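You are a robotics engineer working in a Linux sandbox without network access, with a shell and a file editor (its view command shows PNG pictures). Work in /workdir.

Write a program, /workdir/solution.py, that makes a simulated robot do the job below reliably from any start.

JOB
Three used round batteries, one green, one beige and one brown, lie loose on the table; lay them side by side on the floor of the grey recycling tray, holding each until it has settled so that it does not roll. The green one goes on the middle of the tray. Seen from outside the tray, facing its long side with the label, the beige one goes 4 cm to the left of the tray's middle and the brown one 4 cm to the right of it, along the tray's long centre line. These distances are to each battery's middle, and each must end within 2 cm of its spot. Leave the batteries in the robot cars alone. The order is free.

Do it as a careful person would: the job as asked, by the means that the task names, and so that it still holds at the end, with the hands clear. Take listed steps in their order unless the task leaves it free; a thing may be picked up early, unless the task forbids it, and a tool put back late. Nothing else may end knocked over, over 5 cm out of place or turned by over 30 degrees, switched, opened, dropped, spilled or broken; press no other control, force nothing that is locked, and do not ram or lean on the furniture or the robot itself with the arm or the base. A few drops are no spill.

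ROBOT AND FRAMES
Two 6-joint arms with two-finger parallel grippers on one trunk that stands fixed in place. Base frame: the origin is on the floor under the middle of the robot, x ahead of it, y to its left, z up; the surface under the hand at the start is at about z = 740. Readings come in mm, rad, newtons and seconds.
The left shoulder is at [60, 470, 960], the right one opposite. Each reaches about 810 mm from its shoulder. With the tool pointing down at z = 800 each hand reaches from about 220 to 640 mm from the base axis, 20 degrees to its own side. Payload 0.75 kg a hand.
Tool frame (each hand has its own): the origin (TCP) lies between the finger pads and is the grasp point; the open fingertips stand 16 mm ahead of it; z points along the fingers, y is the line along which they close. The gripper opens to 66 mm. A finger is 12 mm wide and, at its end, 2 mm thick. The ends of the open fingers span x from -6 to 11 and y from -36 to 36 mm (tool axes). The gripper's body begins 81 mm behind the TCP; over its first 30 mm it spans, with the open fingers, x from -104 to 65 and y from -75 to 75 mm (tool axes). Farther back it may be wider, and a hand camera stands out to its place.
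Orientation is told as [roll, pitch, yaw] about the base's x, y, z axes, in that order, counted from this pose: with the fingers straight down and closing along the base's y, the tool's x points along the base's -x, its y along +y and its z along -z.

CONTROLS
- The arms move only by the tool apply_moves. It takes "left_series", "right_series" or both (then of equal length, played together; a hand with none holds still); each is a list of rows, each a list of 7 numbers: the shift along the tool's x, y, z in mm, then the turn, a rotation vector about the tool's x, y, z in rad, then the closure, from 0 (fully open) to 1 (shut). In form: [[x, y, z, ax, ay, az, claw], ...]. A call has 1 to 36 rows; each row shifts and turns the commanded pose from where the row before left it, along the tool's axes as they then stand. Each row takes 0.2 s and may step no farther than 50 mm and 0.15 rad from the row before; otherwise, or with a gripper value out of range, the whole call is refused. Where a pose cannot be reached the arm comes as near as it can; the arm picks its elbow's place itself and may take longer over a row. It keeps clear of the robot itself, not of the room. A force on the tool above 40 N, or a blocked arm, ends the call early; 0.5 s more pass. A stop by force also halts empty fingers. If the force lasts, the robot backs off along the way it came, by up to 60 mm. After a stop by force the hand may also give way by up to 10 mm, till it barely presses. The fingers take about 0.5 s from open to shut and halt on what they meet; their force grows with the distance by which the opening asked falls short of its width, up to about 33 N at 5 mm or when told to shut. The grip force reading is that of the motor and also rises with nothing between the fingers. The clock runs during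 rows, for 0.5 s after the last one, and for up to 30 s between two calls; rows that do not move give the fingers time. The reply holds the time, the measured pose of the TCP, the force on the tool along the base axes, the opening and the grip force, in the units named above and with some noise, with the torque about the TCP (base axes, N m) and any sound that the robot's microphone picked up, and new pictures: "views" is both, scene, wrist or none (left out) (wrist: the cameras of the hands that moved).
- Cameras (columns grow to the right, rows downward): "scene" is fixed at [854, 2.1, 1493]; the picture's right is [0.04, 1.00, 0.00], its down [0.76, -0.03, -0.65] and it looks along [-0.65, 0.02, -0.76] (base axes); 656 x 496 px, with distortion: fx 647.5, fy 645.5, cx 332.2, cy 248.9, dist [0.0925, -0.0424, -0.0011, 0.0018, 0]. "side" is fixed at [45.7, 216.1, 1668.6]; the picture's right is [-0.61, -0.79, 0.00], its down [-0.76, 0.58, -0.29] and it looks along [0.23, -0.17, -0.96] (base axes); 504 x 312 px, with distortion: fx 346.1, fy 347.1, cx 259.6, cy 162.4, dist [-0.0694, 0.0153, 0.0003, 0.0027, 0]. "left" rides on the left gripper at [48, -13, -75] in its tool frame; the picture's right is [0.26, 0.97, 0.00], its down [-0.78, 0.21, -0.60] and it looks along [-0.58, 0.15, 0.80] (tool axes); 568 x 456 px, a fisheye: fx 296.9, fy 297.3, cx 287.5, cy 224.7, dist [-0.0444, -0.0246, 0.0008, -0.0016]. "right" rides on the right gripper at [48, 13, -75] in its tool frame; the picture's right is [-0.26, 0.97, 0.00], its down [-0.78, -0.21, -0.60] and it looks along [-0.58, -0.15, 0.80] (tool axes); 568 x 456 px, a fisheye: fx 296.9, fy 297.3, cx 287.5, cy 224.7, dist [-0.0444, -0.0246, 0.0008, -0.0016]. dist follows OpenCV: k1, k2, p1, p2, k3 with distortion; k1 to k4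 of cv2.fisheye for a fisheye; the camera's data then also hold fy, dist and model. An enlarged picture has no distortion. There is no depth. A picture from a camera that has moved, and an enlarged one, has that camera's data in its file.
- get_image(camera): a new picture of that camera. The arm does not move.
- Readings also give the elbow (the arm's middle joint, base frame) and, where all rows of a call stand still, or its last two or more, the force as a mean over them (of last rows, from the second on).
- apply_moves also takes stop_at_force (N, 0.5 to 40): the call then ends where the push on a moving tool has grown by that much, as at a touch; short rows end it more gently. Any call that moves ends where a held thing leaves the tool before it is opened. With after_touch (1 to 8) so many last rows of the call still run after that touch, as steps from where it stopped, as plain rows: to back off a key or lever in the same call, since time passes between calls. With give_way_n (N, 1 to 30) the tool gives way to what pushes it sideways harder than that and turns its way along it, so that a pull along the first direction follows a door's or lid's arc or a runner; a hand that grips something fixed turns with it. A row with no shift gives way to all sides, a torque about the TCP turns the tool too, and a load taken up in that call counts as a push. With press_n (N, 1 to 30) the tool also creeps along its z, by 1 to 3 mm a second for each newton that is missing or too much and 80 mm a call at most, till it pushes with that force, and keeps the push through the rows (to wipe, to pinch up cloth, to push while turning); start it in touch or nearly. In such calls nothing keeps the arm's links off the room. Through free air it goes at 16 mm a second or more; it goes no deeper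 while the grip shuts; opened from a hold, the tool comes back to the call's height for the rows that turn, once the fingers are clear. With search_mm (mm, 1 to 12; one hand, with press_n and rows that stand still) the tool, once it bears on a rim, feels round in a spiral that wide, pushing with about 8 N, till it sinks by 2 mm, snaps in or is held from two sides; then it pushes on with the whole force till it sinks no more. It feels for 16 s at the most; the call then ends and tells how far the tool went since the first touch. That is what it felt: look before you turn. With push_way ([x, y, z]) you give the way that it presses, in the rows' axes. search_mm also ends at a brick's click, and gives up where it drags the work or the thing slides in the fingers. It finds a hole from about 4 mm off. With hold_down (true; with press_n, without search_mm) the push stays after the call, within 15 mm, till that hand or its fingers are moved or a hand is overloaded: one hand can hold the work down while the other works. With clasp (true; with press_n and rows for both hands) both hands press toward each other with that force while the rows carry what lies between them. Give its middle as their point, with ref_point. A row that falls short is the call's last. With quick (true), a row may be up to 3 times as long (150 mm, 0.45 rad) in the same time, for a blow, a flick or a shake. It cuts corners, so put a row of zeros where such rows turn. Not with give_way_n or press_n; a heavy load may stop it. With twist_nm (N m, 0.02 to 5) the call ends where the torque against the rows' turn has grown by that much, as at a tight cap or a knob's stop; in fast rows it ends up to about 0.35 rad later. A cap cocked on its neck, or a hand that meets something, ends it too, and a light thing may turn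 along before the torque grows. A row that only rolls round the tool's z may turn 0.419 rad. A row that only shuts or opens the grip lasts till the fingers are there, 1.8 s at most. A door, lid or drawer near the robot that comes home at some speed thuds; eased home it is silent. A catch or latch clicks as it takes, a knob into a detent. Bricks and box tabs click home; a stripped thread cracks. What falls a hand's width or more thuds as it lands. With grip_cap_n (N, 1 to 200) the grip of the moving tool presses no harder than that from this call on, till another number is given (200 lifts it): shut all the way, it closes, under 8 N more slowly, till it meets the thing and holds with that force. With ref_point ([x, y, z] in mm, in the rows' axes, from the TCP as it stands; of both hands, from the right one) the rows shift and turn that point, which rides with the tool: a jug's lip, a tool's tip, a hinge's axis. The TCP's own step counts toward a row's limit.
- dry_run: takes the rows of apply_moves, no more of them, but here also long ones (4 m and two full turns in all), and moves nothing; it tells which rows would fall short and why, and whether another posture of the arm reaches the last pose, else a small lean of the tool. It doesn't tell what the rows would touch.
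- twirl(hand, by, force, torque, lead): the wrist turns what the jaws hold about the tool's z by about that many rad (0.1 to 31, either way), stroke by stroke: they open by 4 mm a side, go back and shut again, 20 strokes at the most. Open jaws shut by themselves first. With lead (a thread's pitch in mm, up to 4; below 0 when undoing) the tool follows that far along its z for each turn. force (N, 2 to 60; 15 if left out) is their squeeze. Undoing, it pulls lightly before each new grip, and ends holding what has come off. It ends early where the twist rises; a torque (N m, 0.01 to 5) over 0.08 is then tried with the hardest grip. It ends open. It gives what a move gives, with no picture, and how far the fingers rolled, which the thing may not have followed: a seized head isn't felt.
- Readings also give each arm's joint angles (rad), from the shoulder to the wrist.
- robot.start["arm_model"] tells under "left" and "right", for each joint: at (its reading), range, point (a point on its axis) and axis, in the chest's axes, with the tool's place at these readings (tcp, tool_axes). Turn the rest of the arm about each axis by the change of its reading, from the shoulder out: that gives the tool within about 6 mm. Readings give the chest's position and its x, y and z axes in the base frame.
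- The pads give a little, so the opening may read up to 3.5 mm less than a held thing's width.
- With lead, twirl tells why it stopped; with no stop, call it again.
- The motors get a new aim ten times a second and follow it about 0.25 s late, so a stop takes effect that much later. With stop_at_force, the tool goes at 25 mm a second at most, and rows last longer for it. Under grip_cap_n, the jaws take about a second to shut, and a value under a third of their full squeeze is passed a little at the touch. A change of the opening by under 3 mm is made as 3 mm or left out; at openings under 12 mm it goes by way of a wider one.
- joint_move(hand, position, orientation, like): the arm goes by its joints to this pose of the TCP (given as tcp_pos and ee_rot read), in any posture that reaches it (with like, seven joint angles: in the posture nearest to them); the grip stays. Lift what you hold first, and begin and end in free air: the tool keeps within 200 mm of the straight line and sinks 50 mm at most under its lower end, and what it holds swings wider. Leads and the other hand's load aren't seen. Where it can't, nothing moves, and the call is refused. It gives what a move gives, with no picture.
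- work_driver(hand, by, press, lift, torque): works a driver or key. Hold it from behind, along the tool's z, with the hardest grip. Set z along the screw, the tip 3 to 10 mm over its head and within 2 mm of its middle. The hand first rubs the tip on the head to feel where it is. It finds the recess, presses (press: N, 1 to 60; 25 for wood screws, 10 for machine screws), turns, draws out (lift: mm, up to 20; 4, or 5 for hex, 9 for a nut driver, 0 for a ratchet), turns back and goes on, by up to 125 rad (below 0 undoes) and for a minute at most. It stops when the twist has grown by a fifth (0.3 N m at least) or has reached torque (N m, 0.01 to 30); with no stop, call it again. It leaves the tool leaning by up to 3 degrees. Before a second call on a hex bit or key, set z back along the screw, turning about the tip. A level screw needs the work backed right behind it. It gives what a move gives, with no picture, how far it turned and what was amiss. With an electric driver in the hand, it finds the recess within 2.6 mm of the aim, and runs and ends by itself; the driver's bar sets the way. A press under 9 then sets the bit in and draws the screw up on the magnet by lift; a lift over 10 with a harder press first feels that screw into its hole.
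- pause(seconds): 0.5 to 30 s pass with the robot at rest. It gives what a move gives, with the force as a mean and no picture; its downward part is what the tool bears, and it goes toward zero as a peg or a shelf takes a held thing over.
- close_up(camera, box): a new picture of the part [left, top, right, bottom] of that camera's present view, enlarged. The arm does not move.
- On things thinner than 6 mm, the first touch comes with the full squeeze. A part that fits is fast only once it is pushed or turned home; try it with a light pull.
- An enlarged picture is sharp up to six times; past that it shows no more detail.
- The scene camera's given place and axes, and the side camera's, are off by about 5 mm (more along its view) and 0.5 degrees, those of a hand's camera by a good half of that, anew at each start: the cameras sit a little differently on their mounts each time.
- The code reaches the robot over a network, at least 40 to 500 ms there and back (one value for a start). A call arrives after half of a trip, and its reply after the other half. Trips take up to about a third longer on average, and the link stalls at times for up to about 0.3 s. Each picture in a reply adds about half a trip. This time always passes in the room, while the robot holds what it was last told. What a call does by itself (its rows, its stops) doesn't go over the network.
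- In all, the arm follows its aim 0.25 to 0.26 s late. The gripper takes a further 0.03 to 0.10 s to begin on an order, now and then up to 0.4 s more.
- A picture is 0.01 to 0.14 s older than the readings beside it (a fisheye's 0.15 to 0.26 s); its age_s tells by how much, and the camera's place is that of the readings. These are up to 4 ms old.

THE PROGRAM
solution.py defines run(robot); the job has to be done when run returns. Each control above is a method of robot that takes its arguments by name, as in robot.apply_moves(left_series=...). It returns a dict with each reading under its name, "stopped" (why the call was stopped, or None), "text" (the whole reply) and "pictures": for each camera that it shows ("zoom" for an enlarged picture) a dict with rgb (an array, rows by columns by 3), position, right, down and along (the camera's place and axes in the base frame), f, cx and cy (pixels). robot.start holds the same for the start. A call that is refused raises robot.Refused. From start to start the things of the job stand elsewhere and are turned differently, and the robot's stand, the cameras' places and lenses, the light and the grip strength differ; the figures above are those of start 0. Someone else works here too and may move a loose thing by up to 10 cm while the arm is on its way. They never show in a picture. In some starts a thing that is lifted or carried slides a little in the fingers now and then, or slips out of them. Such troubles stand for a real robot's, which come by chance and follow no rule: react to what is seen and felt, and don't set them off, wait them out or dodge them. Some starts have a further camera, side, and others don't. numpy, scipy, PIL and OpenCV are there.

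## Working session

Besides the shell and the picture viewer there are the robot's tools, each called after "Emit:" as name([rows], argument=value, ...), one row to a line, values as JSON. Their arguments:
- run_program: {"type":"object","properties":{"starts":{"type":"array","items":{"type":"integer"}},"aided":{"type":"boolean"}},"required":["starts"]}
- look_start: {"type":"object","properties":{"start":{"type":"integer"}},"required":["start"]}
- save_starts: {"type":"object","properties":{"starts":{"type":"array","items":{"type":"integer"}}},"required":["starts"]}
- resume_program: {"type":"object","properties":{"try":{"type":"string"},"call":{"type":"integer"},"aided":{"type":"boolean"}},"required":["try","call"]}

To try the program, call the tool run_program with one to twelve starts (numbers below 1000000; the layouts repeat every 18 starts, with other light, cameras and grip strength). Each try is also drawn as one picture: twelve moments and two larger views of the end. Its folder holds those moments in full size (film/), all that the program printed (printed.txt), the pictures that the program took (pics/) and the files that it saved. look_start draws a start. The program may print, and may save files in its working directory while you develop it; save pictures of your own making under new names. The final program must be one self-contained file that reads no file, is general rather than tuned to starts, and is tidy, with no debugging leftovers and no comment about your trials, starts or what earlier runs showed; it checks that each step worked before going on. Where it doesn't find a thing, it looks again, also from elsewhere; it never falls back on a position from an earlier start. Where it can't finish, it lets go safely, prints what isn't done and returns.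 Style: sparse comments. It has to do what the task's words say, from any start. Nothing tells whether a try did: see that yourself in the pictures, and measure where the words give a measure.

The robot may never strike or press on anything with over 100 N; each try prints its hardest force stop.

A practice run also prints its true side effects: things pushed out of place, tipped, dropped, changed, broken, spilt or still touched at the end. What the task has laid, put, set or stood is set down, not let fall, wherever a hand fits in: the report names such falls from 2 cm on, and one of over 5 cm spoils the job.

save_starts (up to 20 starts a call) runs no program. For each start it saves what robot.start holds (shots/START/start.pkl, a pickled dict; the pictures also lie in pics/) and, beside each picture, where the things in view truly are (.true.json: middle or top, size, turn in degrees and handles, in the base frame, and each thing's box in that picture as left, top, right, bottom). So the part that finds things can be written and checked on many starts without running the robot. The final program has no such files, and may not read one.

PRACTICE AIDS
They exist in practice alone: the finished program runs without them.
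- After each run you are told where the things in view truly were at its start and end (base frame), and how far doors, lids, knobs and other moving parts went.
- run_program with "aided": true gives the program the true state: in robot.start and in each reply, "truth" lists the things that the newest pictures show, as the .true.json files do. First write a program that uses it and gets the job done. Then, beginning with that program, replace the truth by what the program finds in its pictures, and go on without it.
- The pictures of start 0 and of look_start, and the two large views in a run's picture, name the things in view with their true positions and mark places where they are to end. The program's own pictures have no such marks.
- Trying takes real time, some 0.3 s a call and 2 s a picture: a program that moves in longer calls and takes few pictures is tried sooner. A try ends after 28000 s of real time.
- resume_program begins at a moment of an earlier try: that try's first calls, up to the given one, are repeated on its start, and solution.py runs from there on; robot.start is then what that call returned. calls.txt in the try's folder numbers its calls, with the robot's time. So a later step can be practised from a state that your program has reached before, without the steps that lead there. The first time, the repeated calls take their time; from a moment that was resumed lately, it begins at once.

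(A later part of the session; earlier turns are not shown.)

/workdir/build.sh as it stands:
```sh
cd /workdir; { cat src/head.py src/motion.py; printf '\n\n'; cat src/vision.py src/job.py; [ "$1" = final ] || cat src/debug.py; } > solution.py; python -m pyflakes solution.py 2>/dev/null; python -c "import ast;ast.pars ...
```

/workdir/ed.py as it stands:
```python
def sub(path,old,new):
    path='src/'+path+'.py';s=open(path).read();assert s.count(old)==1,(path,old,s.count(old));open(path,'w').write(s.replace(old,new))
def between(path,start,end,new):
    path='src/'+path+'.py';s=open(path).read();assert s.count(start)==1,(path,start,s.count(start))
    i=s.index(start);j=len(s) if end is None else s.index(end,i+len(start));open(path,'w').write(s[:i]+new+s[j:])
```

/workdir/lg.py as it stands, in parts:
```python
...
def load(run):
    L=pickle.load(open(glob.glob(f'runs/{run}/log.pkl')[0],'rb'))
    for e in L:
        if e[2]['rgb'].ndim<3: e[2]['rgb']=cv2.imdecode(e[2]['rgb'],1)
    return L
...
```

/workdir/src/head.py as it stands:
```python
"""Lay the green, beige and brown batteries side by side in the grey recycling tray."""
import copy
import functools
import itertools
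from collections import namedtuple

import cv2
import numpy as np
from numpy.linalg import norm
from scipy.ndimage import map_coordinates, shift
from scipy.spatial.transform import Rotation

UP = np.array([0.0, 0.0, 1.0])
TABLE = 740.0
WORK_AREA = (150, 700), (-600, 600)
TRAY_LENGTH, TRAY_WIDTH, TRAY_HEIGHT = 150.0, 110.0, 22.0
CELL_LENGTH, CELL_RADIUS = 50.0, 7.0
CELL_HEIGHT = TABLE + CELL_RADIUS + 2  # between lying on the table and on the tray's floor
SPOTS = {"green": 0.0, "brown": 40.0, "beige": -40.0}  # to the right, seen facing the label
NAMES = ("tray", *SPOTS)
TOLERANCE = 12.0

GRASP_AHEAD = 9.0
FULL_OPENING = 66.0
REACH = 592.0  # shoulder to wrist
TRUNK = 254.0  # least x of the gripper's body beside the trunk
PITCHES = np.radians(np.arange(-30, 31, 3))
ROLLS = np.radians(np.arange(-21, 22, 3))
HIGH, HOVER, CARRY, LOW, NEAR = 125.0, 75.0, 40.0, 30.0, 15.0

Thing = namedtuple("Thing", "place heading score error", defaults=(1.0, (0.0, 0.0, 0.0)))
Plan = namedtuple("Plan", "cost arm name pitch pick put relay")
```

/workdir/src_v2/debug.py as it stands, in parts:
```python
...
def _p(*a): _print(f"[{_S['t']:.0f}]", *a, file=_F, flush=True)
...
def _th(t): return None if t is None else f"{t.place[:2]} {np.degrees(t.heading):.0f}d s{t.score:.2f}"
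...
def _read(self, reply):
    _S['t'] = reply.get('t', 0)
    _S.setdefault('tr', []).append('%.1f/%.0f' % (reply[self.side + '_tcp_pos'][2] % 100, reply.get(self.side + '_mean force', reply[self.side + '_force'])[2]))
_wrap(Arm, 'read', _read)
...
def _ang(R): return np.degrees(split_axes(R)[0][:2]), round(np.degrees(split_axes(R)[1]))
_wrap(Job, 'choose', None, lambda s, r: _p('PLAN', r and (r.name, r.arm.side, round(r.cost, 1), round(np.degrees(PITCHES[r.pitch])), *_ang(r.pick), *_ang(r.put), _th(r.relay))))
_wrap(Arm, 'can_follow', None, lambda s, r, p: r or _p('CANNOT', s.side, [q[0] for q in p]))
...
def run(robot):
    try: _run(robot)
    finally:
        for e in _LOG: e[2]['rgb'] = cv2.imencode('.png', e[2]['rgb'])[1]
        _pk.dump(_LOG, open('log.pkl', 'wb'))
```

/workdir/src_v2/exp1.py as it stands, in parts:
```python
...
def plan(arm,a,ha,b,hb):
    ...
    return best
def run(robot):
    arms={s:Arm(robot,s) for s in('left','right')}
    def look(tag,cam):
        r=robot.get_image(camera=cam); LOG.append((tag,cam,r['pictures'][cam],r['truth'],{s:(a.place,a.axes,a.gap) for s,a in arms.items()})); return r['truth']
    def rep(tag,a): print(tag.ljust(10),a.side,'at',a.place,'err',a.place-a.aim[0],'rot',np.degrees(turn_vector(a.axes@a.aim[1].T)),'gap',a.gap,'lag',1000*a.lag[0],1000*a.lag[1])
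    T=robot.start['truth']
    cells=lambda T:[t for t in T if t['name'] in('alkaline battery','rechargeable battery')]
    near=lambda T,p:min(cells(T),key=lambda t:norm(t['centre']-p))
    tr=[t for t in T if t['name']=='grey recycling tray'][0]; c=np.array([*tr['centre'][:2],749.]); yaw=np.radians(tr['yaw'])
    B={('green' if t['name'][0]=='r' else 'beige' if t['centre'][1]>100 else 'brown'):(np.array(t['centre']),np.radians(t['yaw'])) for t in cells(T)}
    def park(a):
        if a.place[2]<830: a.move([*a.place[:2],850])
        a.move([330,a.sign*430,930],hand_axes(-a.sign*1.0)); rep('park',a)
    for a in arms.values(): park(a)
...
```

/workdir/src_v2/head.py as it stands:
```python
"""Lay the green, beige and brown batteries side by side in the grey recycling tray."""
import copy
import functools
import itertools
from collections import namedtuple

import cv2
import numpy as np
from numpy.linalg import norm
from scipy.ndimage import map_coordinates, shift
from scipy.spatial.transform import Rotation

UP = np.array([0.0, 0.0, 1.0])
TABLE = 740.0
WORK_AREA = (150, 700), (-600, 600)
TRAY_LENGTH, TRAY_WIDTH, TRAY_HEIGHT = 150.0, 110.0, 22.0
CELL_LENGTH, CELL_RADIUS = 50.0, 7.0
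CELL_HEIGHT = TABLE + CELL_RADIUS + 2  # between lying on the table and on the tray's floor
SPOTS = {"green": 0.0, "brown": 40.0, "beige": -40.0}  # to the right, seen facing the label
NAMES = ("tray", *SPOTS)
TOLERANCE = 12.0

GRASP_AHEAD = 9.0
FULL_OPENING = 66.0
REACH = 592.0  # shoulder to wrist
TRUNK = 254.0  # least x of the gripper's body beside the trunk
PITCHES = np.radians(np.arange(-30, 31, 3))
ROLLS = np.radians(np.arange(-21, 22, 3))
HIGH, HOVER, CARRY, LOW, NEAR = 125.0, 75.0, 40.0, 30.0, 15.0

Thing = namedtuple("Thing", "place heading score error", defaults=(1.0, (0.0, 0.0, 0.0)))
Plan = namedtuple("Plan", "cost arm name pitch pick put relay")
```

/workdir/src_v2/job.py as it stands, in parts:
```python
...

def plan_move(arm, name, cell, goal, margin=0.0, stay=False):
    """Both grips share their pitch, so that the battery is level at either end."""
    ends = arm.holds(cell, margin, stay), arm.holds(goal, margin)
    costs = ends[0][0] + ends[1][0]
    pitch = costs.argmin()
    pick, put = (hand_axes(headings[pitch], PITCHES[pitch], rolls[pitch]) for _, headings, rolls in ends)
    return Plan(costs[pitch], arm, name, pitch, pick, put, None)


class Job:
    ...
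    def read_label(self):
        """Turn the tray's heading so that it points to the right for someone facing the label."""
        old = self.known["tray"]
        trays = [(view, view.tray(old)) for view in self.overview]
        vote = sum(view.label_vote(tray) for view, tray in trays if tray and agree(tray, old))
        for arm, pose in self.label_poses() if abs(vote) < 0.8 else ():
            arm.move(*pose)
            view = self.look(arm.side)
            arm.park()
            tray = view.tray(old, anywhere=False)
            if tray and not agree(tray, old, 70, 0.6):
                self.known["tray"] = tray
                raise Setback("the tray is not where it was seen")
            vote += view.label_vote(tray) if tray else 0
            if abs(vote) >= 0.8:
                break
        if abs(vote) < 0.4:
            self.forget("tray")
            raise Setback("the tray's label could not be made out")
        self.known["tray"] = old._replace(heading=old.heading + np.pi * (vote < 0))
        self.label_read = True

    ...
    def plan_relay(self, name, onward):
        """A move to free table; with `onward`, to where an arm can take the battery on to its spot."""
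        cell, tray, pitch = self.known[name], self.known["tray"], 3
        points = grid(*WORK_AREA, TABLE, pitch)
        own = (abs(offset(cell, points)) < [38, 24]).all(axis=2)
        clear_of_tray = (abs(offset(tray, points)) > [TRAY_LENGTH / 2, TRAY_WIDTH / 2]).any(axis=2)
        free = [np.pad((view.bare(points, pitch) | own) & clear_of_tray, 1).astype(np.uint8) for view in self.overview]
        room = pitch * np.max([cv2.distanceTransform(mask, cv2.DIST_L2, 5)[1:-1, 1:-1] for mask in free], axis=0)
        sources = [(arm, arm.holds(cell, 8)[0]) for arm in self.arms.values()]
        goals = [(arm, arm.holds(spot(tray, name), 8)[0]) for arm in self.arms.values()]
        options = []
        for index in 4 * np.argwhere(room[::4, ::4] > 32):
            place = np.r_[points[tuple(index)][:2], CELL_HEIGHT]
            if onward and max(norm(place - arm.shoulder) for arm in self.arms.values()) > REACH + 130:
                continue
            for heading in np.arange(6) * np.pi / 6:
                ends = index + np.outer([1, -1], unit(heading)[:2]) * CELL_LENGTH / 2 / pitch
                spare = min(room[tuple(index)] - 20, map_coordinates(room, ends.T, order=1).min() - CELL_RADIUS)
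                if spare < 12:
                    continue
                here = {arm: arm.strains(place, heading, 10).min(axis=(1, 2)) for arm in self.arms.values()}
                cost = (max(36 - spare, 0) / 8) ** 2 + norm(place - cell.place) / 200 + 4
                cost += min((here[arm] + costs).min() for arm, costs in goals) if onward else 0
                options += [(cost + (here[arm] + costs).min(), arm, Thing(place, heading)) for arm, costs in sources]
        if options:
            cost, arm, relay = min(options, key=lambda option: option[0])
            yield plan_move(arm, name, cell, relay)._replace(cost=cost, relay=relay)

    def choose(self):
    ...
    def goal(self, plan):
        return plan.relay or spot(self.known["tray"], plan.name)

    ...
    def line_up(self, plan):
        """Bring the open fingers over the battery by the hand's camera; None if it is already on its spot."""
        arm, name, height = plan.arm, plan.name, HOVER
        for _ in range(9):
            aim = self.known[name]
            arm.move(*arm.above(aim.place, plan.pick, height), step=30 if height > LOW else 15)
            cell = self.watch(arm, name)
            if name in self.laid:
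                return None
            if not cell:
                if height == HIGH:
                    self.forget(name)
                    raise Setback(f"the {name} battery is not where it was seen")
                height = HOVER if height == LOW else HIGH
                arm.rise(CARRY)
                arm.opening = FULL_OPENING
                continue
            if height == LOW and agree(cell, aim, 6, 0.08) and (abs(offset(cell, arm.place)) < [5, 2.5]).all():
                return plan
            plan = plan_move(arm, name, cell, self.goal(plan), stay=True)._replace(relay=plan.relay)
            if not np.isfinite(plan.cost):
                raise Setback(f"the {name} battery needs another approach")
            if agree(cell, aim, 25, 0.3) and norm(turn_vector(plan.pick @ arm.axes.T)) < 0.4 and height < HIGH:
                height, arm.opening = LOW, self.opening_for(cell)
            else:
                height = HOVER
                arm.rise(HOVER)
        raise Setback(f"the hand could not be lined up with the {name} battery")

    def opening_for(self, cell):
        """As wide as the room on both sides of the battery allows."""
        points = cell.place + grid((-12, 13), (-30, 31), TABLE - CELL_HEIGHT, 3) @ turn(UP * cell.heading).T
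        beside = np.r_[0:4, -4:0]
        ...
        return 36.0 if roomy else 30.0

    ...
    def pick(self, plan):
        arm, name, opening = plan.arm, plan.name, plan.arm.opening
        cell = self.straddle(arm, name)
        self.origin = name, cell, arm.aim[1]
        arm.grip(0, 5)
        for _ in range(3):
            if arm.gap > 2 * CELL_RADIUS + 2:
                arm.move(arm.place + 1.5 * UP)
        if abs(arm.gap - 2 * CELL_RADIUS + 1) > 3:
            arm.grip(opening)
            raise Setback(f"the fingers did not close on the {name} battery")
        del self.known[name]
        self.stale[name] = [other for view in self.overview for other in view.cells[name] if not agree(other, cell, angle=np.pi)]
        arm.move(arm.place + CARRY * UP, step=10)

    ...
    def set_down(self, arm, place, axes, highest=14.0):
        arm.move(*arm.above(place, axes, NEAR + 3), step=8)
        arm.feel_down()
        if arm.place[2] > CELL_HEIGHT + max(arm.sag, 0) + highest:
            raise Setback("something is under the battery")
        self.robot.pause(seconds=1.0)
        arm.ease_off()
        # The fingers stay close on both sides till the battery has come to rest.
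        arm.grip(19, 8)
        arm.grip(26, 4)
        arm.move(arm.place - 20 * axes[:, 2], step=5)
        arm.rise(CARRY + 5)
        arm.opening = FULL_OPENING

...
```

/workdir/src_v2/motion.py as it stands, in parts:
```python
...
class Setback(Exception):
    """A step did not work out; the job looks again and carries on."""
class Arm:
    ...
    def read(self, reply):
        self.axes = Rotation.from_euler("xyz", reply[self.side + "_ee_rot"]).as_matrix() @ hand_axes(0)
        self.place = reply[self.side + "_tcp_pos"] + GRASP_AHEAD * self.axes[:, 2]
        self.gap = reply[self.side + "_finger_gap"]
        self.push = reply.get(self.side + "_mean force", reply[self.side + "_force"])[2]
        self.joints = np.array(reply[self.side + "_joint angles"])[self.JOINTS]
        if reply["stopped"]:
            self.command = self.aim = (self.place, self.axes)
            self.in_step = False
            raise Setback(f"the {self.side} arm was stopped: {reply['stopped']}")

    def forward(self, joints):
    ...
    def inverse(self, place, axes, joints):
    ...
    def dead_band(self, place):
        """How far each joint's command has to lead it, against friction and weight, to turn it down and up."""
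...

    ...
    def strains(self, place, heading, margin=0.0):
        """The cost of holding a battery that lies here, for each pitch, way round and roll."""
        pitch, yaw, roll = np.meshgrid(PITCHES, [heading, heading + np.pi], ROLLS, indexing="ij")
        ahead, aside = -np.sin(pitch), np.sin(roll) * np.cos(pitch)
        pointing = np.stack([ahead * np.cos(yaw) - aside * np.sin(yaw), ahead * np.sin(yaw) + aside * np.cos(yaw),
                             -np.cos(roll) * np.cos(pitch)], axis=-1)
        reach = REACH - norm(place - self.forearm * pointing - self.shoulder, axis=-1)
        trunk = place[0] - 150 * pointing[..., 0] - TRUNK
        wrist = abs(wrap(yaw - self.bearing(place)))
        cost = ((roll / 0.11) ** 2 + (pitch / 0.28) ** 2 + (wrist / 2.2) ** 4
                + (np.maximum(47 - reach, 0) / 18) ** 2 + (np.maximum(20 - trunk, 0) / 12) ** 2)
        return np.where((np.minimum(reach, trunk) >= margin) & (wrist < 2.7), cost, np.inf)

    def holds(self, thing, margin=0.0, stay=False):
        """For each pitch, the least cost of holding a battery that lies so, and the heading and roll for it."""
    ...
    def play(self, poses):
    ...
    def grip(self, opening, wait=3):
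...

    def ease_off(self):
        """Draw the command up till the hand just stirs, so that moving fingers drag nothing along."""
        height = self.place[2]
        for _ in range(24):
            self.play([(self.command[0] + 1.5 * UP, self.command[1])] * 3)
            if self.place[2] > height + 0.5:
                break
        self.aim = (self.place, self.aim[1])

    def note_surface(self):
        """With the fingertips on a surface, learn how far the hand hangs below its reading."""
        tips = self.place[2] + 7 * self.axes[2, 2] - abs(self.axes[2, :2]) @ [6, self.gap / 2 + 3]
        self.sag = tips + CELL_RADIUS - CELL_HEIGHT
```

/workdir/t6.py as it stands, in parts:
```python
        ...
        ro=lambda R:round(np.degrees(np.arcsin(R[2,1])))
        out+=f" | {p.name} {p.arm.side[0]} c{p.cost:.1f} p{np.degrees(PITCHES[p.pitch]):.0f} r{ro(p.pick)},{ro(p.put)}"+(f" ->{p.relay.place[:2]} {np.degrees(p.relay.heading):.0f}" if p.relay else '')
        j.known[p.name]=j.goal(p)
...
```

```bash
cd /workdir && python - <<'EOF'
from ed import *
sub('head','TRUNK = 254.0  # least x of the gripper\'s body beside the trunk\n','TRUNK = 181.0  # x of the beam that carries the arms\n')
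sub('head','HIGH, HOVER','SKEWS = (0.0, 0.45, -0.45, 0.9, -0.9, np.pi / 2)  # askew or by its ends, only to fetch a battery from a tight place\nHIGH, HOVER')
sub('head','"cost arm name pitch pick put relay")','"cost arm name pitch pick put relay skew")')
sub('motion','''        trunk = place[0] - 150 * pointing[..., 0] - TRUNK
''','''        lean, along, across = -pointing[..., 0], abs(np.cos(yaw) * np.cos(pitch)), abs(np.sin(yaw) * np.cos(roll))
        fingers, body = 50 * lean - 19 * along - 55 * across, 140 * lean - 62 - 11 * across
        trunk = place[0] + np.minimum(fingers, body) - TRUNK
''')
sub('motion','''        if reply["stopped"]:
            self.command = self.aim = (self.place, self.axes)
            self.in_step = False
            raise Setback(f"the {self.side} arm was stopped: {reply['stopped']}")
''','''        short = max(map(float, re.findall(r"short by ([\\d.]+) mm", reply["text"])), default=0)
        if reply["stopped"] or short > 2:
            self.command = self.aim = (self.place, self.axes)
            self.in_step = False
            raise Setback(f"the {self.side} arm was stopped: {reply['stopped'] or 'it fell short'}")
        if short:
            self.in_step = False
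''')
sub('head','import itertools\n','import itertools\nimport re\n')
between('motion','    def ease_off(self):','    def note_surface','''    def ease_off(self):
        """Draw the shoulder up till the hand just stirs, so that moving fingers drag nothing along."""
        height, joints = self.place[2], self.inverse(self.place, self.axes, self.joints)
        lead = self.dead_band(self.place).mean(axis=0)
        for _ in range(16):
            self.play([self.forward(joints + lead)[:2]] * 3)
            if self.place[2] > height + 0.5:
                break
            lead[1] -= 0.003
        self.aim = (self.place, self.aim[1])

''')
sub('job','''def plan_move(arm, name, cell, goal, margin=0.0, stay=False):''','''def turned(thing, angle):
    return thing._replace(heading=thing.heading + angle)


def plan_move(arm, name, cell, goal, margin=0.0, stay=False, skew=0.0):''')
sub('job','ends = arm.holds(cell, margin, stay), arm','ends = arm.holds(turned(cell, skew), margin, stay), arm')
sub('job','pick, put, None)','pick, put, None, skew)')
sub('job','self.known["tray"] = old._replace(heading=old.heading + np.pi * (vote < 0))','self.known["tray"] = turned(old, np.pi * (vote < 0))')
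sub('job','''        sources = [(arm, arm.holds(cell, 8)[0]) for arm in self.arms.values()]
''','''        sources = [(arm, skew, arm.holds(turned(cell, skew), 5)[0] + 10 * np.sqrt(abs(skew)))
                   for arm in self.arms.values() for skew in SKEWS]
''')
sub('job','''                options += [(cost + (here[arm] + costs).min(), arm, Thing(place, heading)) for arm, costs in sources]
        if options:
            cost, arm, relay = min(options, key=lambda option: option[0])
            yield plan_move(arm, name, cell, relay)._replace(cost=cost, relay=relay)
''','''                for arm, skew, costs in sources:
                    options[arm, skew].append((cost + (here[arm] + costs).min(), Thing(place, heading)))
        for (arm, skew), relays in options.items():
            cost, relay = min(relays, key=lambda option: option[0])
            yield plan_move(arm, name, cell, relay, skew=skew)._replace(cost=cost, relay=relay)
''')
sub('job','''        options = []
        for index in 4''','''        options = defaultdict(list)
        for index in 4''')
sub('head','from collections import namedtuple','from collections import defaultdict, namedtuple')
sub('job','self.goal(plan), stay=True)._replace','self.goal(plan), stay=True, skew=plan.skew)._replace')
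sub('job','height, arm.opening = LOW, self.opening_for(cell)','height, arm.opening = LOW, min(self.opening_for(cell) + 24 * abs(plan.skew), FULL_OPENING)')
sub('job','''        if abs(arm.gap - 2 * CELL_RADIUS + 1) > 3:
''','''        if not 2 * CELL_RADIUS - 4 < arm.gap < (CELL_LENGTH if plan.skew else 2 * CELL_RADIUS) + 2:
''')
sub('job','''        arm.grip(19, 8)
        arm.grip(26, 4)
''','''        width = arm.gap
        arm.grip(width + 6, 8)
        arm.grip(width + 13, 4)
''')
sub('debug',"_th(r.relay))))","_th(r.relay), round(r.skew, 2))))")
sub('debug',"""    _S.setdefault('tr'""","""    [_p('  TEXT', l) for l in reply['text'].split('\\n') if any(w in l for w in ('short', 'sound', 'heard', 'thud', 'left the', 'stopped'))]
    _S.setdefault('tr'""")
sub('debug',"""def run(robot):
""","""def run(robot):
    if 'arm_model' not in robot.start or 'scene' not in robot.start['pictures']:
        base = _pk.load(open('/workdir/shots/10/start.pkl', 'rb')); r = robot.pause(seconds=0.5)
        robot.start.update({k: v for k, v in r.items() if k != 'pictures'}); robot.start['arm_model'] = base['arm_model']; robot.start.setdefault('chest position', base['chest position'])
        robot.start['pictures'] = {c: robot.get_image(camera=c)['pictures'][c] for c in base['pictures']}
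""")
EOF
sh build.sh; export OMP_NUM_THREADS=1 OPENBLAS_NUM_THREADS=1; head -20 tv.py | cut -c1-200; sed -i 's/{p.relay.place\[:2\]} {np.degrees(p.relay.heading):.0f}/{p.relay.place[:2]} {np.degrees(p.relay.heading):.0f} sk{p.skew:.1f}/; s/ label {\[.*\]}"/"/' t6.py; python t6.py; sed -n 78,92p runs/014_start10/calls.txt
```

```text
import pickle,sys,time,types
exec(open('src/head.py').read()+open('src/motion.py').read()+open('src/vision.py').read())
from ov import truth
np.set_printoptions(precision=1,suppress=True,linewidth=200)
def named(T):
    B={('green' if t['name'][0]=='r' else 'beige' if t['centre'][1]>100 else 'brown'):t for t in T if t['name'] in('alkaline battery','rechargeable battery')}
    return B,[t for t in T if t['name']=='grey recycling tray'][0]
def views(s):
    d=pickle.load(open(f'shots/{s}/start.pkl','rb'));rb=types.SimpleNamespace(start=d)
    return {c:View(p,Arm(rb,c) if c in('left','right') else None) for c,p in d['pictures'].items()}
def best(v): return {n:max(l,key=lambda c:c.score) for n,l in v.cells.items() if l}
def one(s):
    B,tr=named(truth(s));out=[]
    for c,v in views(s).items():
        if c in('left','right'): continue
        F=v.cells;t=v.tray()
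        for n in B:
            vis=v.sample(np.array([[B[n]['centre']]]))[1].all()
            for f in F[n]: out.append((s,c,n,norm((f.place-B[n]['centre'])[:2]),np.degrees(wrap(f.heading-np.pi/2,np.pi)),f.score,f.place))
            if vis and not F[n]: out.append((s,c,n,np.nan,np.nan,0,None))
0 | beige l c0.0 p0 r0,0 | green r c3.7 p-3 r0,9 | brown r c8.8 p0 r0,0 ->[330. -84.] 120 sk0.0 | brown l c2.7 p-18 r0,0  0.3
1 | beige l c0.1 p0 r0,0 | brown r c0.7 p-6 r-3,0 | green r c1.1 p-9 r0,-3  0.0
2 | beige l c0.0 p0 r0,0 | brown r c0.2 p0 r0,0 | green r c0.4 p0 r0,3  0.0
3 | green r c0.0 p0 r0,0 | beige l c0.3 p-3 r0,0 | brown r c0.5 p-3 r0,-3  0.0
4 | beige l c0.0 p0 r0,0 | green r c5.2 p0 r0,0 ->[342. -12.] 120 sk0.0 | green l c0.1 p-3 r0,0 | brown r c5.4 p0 r0,0 ->[342. -12.] 120 sk0.0 | brown l c0.1 p-3 r0,0  1.6
5 | beige l c0.1 p0 r0,0 | green r c0.7 p-9 r0,0 | brown r c1.5 p-12 r0,-3  0.0
6 | beige l c0.1 p0 r0,0 | brown l c2.3 p-12 r3,0 | green l c5.0 p-21 r3,0  0.0
7 | beige l c0.0 p0 r0,0 | brown r c1.3 p-12 r0,0 | green r c2.2 p-15 r0,-3  0.0
8 | beige l c2.4 p0 r-9,0 | brown r c4.5 p0 r0,0 ->[294. -24.] 90 sk0.0 | brown l c0.0 p0 r0,0 | green r c5.0 p0 r0,0 ->[282. -24.] 90 sk0.0 | green l c0.0 p0 r0,0  2.6
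9 | beige l c0.1 p0 r0,0 | brown r c4.8 p0 r0,0 ->[294. -24.] 90 sk0.0 | brown l c0.1 p0 r0,0 | green r c4.9 p0 r0,0 ->[330. -12.] 90 sk0.0 | green l c0.1 p-3 r0,0  1.6
10 | beige l c0.1 p0 r0,0 | green r c0.8 p-9 r0,0 | brown r c6.8 p-9 r6,12  0.4
11 | beige l c0.6 p0 r0,-3 | green l c4.0 p-18 r3,0 | brown r c7.8 p-12 r-6,0 ->[330.  12.] 90 sk0.0 | brown l c0.3 p0 r0,0  0.6
12 | beige l c0.0 p0 r0,0 | green r c2.0 p-15 r0,0 | brown r c3.1 p-18 r0,-3  0.0
13 | beige l c0.3 p0 r0,0 | green r c4.8 p-21 r0,3 | brown r c7.7 p-27 r-3,3  0.6
14 | green r c0.0 p0 r0,0 | brown r c0.1 p0 r0,0 | beige l c5.6 p0 r0,0 ->[282.  72.] 60 sk0.0 | beige r c0.9 p-9 r0,0  0.6
15 | beige l c0.1 p0 r0,0 | green l c1.5 p-12 r3,0 | brown l c2.2 p-12 r3,-3  0.0
16 | beige l c0.1 p0 r0,0 | brown l c3.4 p-18 r3,0 | green l c4.3 p-21 r3,0  0.0
17 | green r c0.2 p0 r0,0 | beige l c0.2 p0 r0,0 | brown r c2.0 p-6 r0,-6  0.0
78 116.4 s apply_moves
79 116.6 s get_image
80 118.0 s pause
81 118.1 s get_image
82 119.6 s apply_moves
83 121.1 s apply_moves
84 121.2 s get_image
85 122.7 s pause
86 123.0 s get_image
87 126.3 s apply_moves
88 126.5 s get_image
89 126.7 s get_image
90 129.3 s dry_run
91 134.2 s apply_moves
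92 134.3 s get_image
```

Emit:
resume_program(try="014_start10", call=89)

```text
start 10: the program ran to its end; ended at 383 s after 181 calls; force stops 0; side effects: none; picture: runs/018_start10/film.png
truly, at the start (base frame, mm): rechargeable battery middle [298.0, -141.0, 747.0], turned -90.0 degrees; grey recycling tray floor top [272.0, 65.0, 742.0], turned -177.0 degrees; alkaline battery middle [319.0, 337.0, 747.0], turned -90.0 degrees; alkaline battery middle [251.0, -70.0, 747.0], turned -90.0 degrees; grey recycling tray middle [272.0, 65.0, 751.0], turned -177.0 degrees; empty tape core middle [421.0, -105.0, 749.0], turned -90.0 degrees; insulating tape middle [476.0, -40.0, 749.0], turned -90.0 degrees; tester plunger middle [461.0, -173.0, 759.0], slid to -0.0 (shut 0.0, open 8.0); marker pen middle [416.0, 310.0, 749.0], turned -70.0 degrees; pliers middle [413.0, 130.0, 748.0], turned -98.0 degrees; battery tester middle [461.0, -215.0, 753.0], turned -90.0 degrees; cross screwdriver middle [411.0, 480.0, 755.0], turned -78.0 degrees
truly, at the end (base frame, mm): rechargeable battery middle [268.0, 65.0, 751.0], turned -87.0 degrees; grey recycling tray floor top [271.0, 66.0, 742.0], turned -176.0 degrees; alkaline battery middle [312.0, 72.0, 751.0], turned -89.0 degrees; alkaline battery middle [226.0, 68.0, 751.0], turned -88.0 degrees; cross screwdriver middle [411.0, 480.0, 755.0], turned -78.0 degrees; marker pen middle [416.0, 310.0, 749.0], turned -70.0 degrees; sponge middle [385.0, -590.0, 756.0]; blue battery tray middle [505.0, -400.0, 751.0], turned -90.0 degrees; battery tester middle [461.0, -215.0, 753.0], turned -90.0 degrees; sprung charger contact middle [499.0, -637.0, 760.0], slid to -0.0 (shut 0.0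, open 3.0); charger lid middle [524.0, -655.0, 772.0], turned to -0.0 degrees (shut 0.0, open 105.0); tester plunger middle [461.0, -173.0, 759.0], slid to -0.0 (shut 0.0, open 8.0); battery charger middle [520.0, -655.0, 754.0], turned -90.0 degrees; pliers middle [413.0, 130.0, 748.0], turned -98.0 degrees; iron cord middle [633.0, -525.0, 748.0]; test wheel middle [655.0, -326.0, 790.0], turned to -0.0 degrees (shut 0.0, open 360.0)
truly, parts that move: tester plunger slides from 0 (shut) to 8 (open) mm: -0 at the start, -0 to -0 on the way, -0 at the end; kitchen scale tare button slides from 0 (shut) to 2 (open) mm: -0 at the start, -0 to -0 on the way, -0 at the end; test wheel turns from 0 (shut) to 360 (open) degrees: -0 at the start, -0 to -0 on the way, -0 at the end; charger lid turns from 0 (shut) to 105 (open) degrees: -0 at the start, -0 to -0 on the way, -0 at the end; sprung charger contact slides from 0 (shut) to 3 (open) mm: -0 at the start, -0 to -0 on the way, -0 at the end
All three batteries are laid.
```

```bash
cd /workdir && grep -v " tray \[\|survey\|vote" runs/018_start10/debug.txt | cut -c1-170
```

```text
[145] PLAN ('beige', 'left', np.float64(0.0), 0, array([ 0., -0.]), -88, array([ 0., -0.]), -87, None, 0.0)
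[150]   #3 at [307.8  73.3 824.2] err [-0.3 -1.1  0.2] gap 66 sag 0.0 {'beige': '[312.6  71.1] 89d s0.95 off[2.1 4.9]'} {'beige'}
[150]   #4 at [307.8  73.3 824.2] err [-0.3 -1.1  0.2] gap 66 sag 0.0 {'beige': '[312.9  71.3] 88d s0.94 off[1.8 5.2]'} {'beige'}
[156] PLAN ('brown', 'left', np.float64(8.7), -6, array([-6.2,  5.8]), -88, array([-6., 15.]), -89, None, 0.0)
[165]   #7 at [253.5 -62.2 822.5] err [-0.5  0.2 -1. ] gap 66 sag 0.0 {'brown': '[250.5 -72.3] 88d s0.97 off[10.2 -2.7]'} {'beige'}
[165]   #8 at [253.5 -62.2 822.5] err [-0.5  0.2 -1. ] gap 66 sag 0.0 {'brown': '[250.5 -71.9] 88d s0.96 off[ 9.9 -2.7]'} {'beige'}
[169]   #9 at [250.4 -70.3 777. ] err [-0.   1.6 -2. ] gap 36 sag 0.0 {'brown': '[249.7 -72. ] 88d s0.99 off[ 1.8 -0.7]'} {'beige'}
[169]   #10 at [250.4 -70.3 777. ] err [-0.   1.6 -2. ] gap 36 sag 0.0 {'brown': '[249.6 -71.6] 88d s0.99 off[ 1.3 -0.8]'} {'beige'}
[180]   touch [248.4 -68.9 751. ] gap 35.6 7 65.2/5 62.5/5 61.8/5 59.9/7 59.9/9
[183]   eased [248.8 -68.6 751.6] 2 60.3/0 60.5/-1
[183]   #11 at [248.8 -68.6 751.6] err [0. 0. 0.] gap 36 sag -0.3 {'brown': '[249.4 -72.4] 88d s0.93 off[3.8 0.7]'} {'beige'}
[185]   shut [249.  -68.9 751.9] gap 12.9
[190]   #12 tray None None
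[206]   touch [225.3  70.6 754.7] gap 12.9 8 68.7/5 66.1/5 64.6/6 63.5/8 63.4/11
[209]   eased [225.5  70.  755.2] 1 63.9/0
[219]   #16 at [239.3  78.8 836.1] err [ 1.  -0.7 -0.6] gap 66 sag -0.3 {'brown': '[226.5  70. ] 90d s0.95 off[  8.9 -12.8]', 'beige': '[313.   74.5] 88d s0.30 off[ 2.  7
[219]   #17 at [239.3  78.8 836.1] err [ 1.  -0.7 -0.6] gap 66 sag -0.3 {'brown': '[226.5  69.5] 90d s0.97 off[  9.3 -12.8]', 'beige': '[312.4  73.3] 89d s0.34 off[ 4.7 7
[226] PLAN ('green', 'right', np.float64(19.4), 21, array([-0.8, 21. ]), 2, array([-21.,   0.]), 90, '[ 282. -168.] 90d s1.00', -0.9)
[232]   #20 at [ 218.1 -170.3  822.6] err [1.5 0.9 1.6] gap 66 sag 0.0 {'green': '[ 199.4 -166.6] 52d s0.76 off[  8.6 -17. ]'} {'brown', 'beige'}
[232]   #21 at [ 218.1 -170.3  822.6] err [1.5 0.9 1.6] gap 66 sag 0.0 {'green': '[ 199.3 -166.5] 52d s0.77 off[  8.6 -17.1]'} {'brown', 'beige'}
[237]   #22 at [ 200.8 -165.8  779.2] err [1.5 0.7 0.2] gap 52 sag 0.0 {'green': '[ 199.3 -168.6] 51d s0.94 off[3.1 0.6]'} {'brown', 'beige'}
[237]   #23 at [ 200.8 -165.8  779.2] err [1.5 0.7 0.2] gap 52 sag 0.0 {'green': '[ 199.3 -168.6] 51d s0.95 off[3.1 0.6]'} {'brown', 'beige'}
[254]   touch [ 203.3 -165.4  746.3] gap 51.0 12 58.5/6 57.5/6 55.5/6 54.8/9 54.7/14
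[259]   eased [ 203.3 -165.   747. ] 4 55.0/-1 55.2/-2 55.4/-3
[259]   #24 at [ 203.3 -165.   747. ] err [0. 0. 0.] gap 52 sag -4.1 {'green': '[ 200.1 -169.4] 51d s0.61 off[5.4 0.3]'} {'brown', 'beige'}
[262]   shut [ 203.8 -164.6  747.2] gap 12.9
[284]   touch [ 283.1 -164.3  745.3] gap 12.9 11 58.4/5 57.2/5 56.0/5 53.9/5 53.7/8
[292]   eased [ 283.  -163.5  746. ] 5 53.9/-2 54.0/-3 54.4/-3
[301]   #25 at [ 281.  -146.   829.4] err [-1.   0.5 -1.5] gap 66 sag -4.1 {'green': '[ 284.5 -164. ] 90d s0.92 off[17.9  3.6]'} {'brown', 'beige'}
[301]   #26 at [ 281.  -146.   829.4] err [-1.   0.5 -1.5] gap 66 sag -4.1 {'green': '[ 284.4 -164.5] 90d s0.92 off[18.5  3.6]'} {'brown', 'beige'}
[306] PLAN ('green', 'right', np.float64(0.9), -9, array([ 9. , -0.1]), 90, array([9., 0.]), 90, None, 0.0)
[312]   #29 at [ 285.1 -170.3  824.9] err [0.7 1.3 1.5] gap 66 sag 0.0 {'green': '[ 290.  -163.9] 88d s0.92 off[-6.6  4.7]'} {'brown', 'beige'}
[312]   #30 at [ 285.1 -170.3  824.9] err [0.7 1.3 1.5] gap 66 sag 0.0 {'green': '[ 290.  -163.9] 88d s0.91 off[-6.5  4.7]'} {'brown', 'beige'}
[317]   #31 at [ 290.8 -161.9  780.7] err [0.8 2.  1.7] gap 36 sag 0.0 {'green': '[ 290.3 -165.6] 89d s0.95 off[ 3.7 -0.4]'} {'brown', 'beige'}
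[317]   #32 at [ 290.8 -161.9  780.7] err [0.8 2.  1.7] gap 36 sag 0.0 {'green': '[ 290.3 -165.6] 89d s0.95 off[ 3.7 -0.4]'} {'brown', 'beige'}
[332]   touch [ 289.8 -167.1  748.1] gap 35.6 10 63.2/5 60.6/6 58.8/6 57.1/8 57.0/12
[337]   eased [ 289.6 -166.8  749.3] 4 57.4/-2 57.5/-4 58.2/-4
[337]   #33 at [ 289.6 -166.8  749.3] err [0. 0. 0.] gap 36 sag -0.6 {'green': '[ 291.1 -167. ] 89d s0.82 off[0.2 1.5]'} {'brown', 'beige'}
[339]   shut [ 290.5 -166.   749.2] gap 12.9
[359]   touch [265.1  71.7 753. ] gap 12.9 8 63.9/4 62.2/5 62.2/6 62.0/7 61.9/9
[366]   eased [264.9  71.1 753.7] 4 62.2/-2 62.4/-2 62.6/-3
[375]   #36 at [269.9  63.7 837.9] err [1.6 0.4 0.3] gap 66 sag -0.6 {'green': '[265.4  81.4] 90d s0.82 off[-17.6  -4.6]', 'brown': '[222.1  85.6] 89d s0.79 off[-20.6 -48
[375]   #37 at [269.9  63.7 837.9] err [1.6 0.4 0.3] gap 66 sag -0.6 {'green': '[265.1  81.2] 90d s0.85 off[-17.5  -4.8]', 'brown': '[222.2  85.5] 89d s0.79 off[-20.5 -48
[383] PRINT All three batteries are laid.
```

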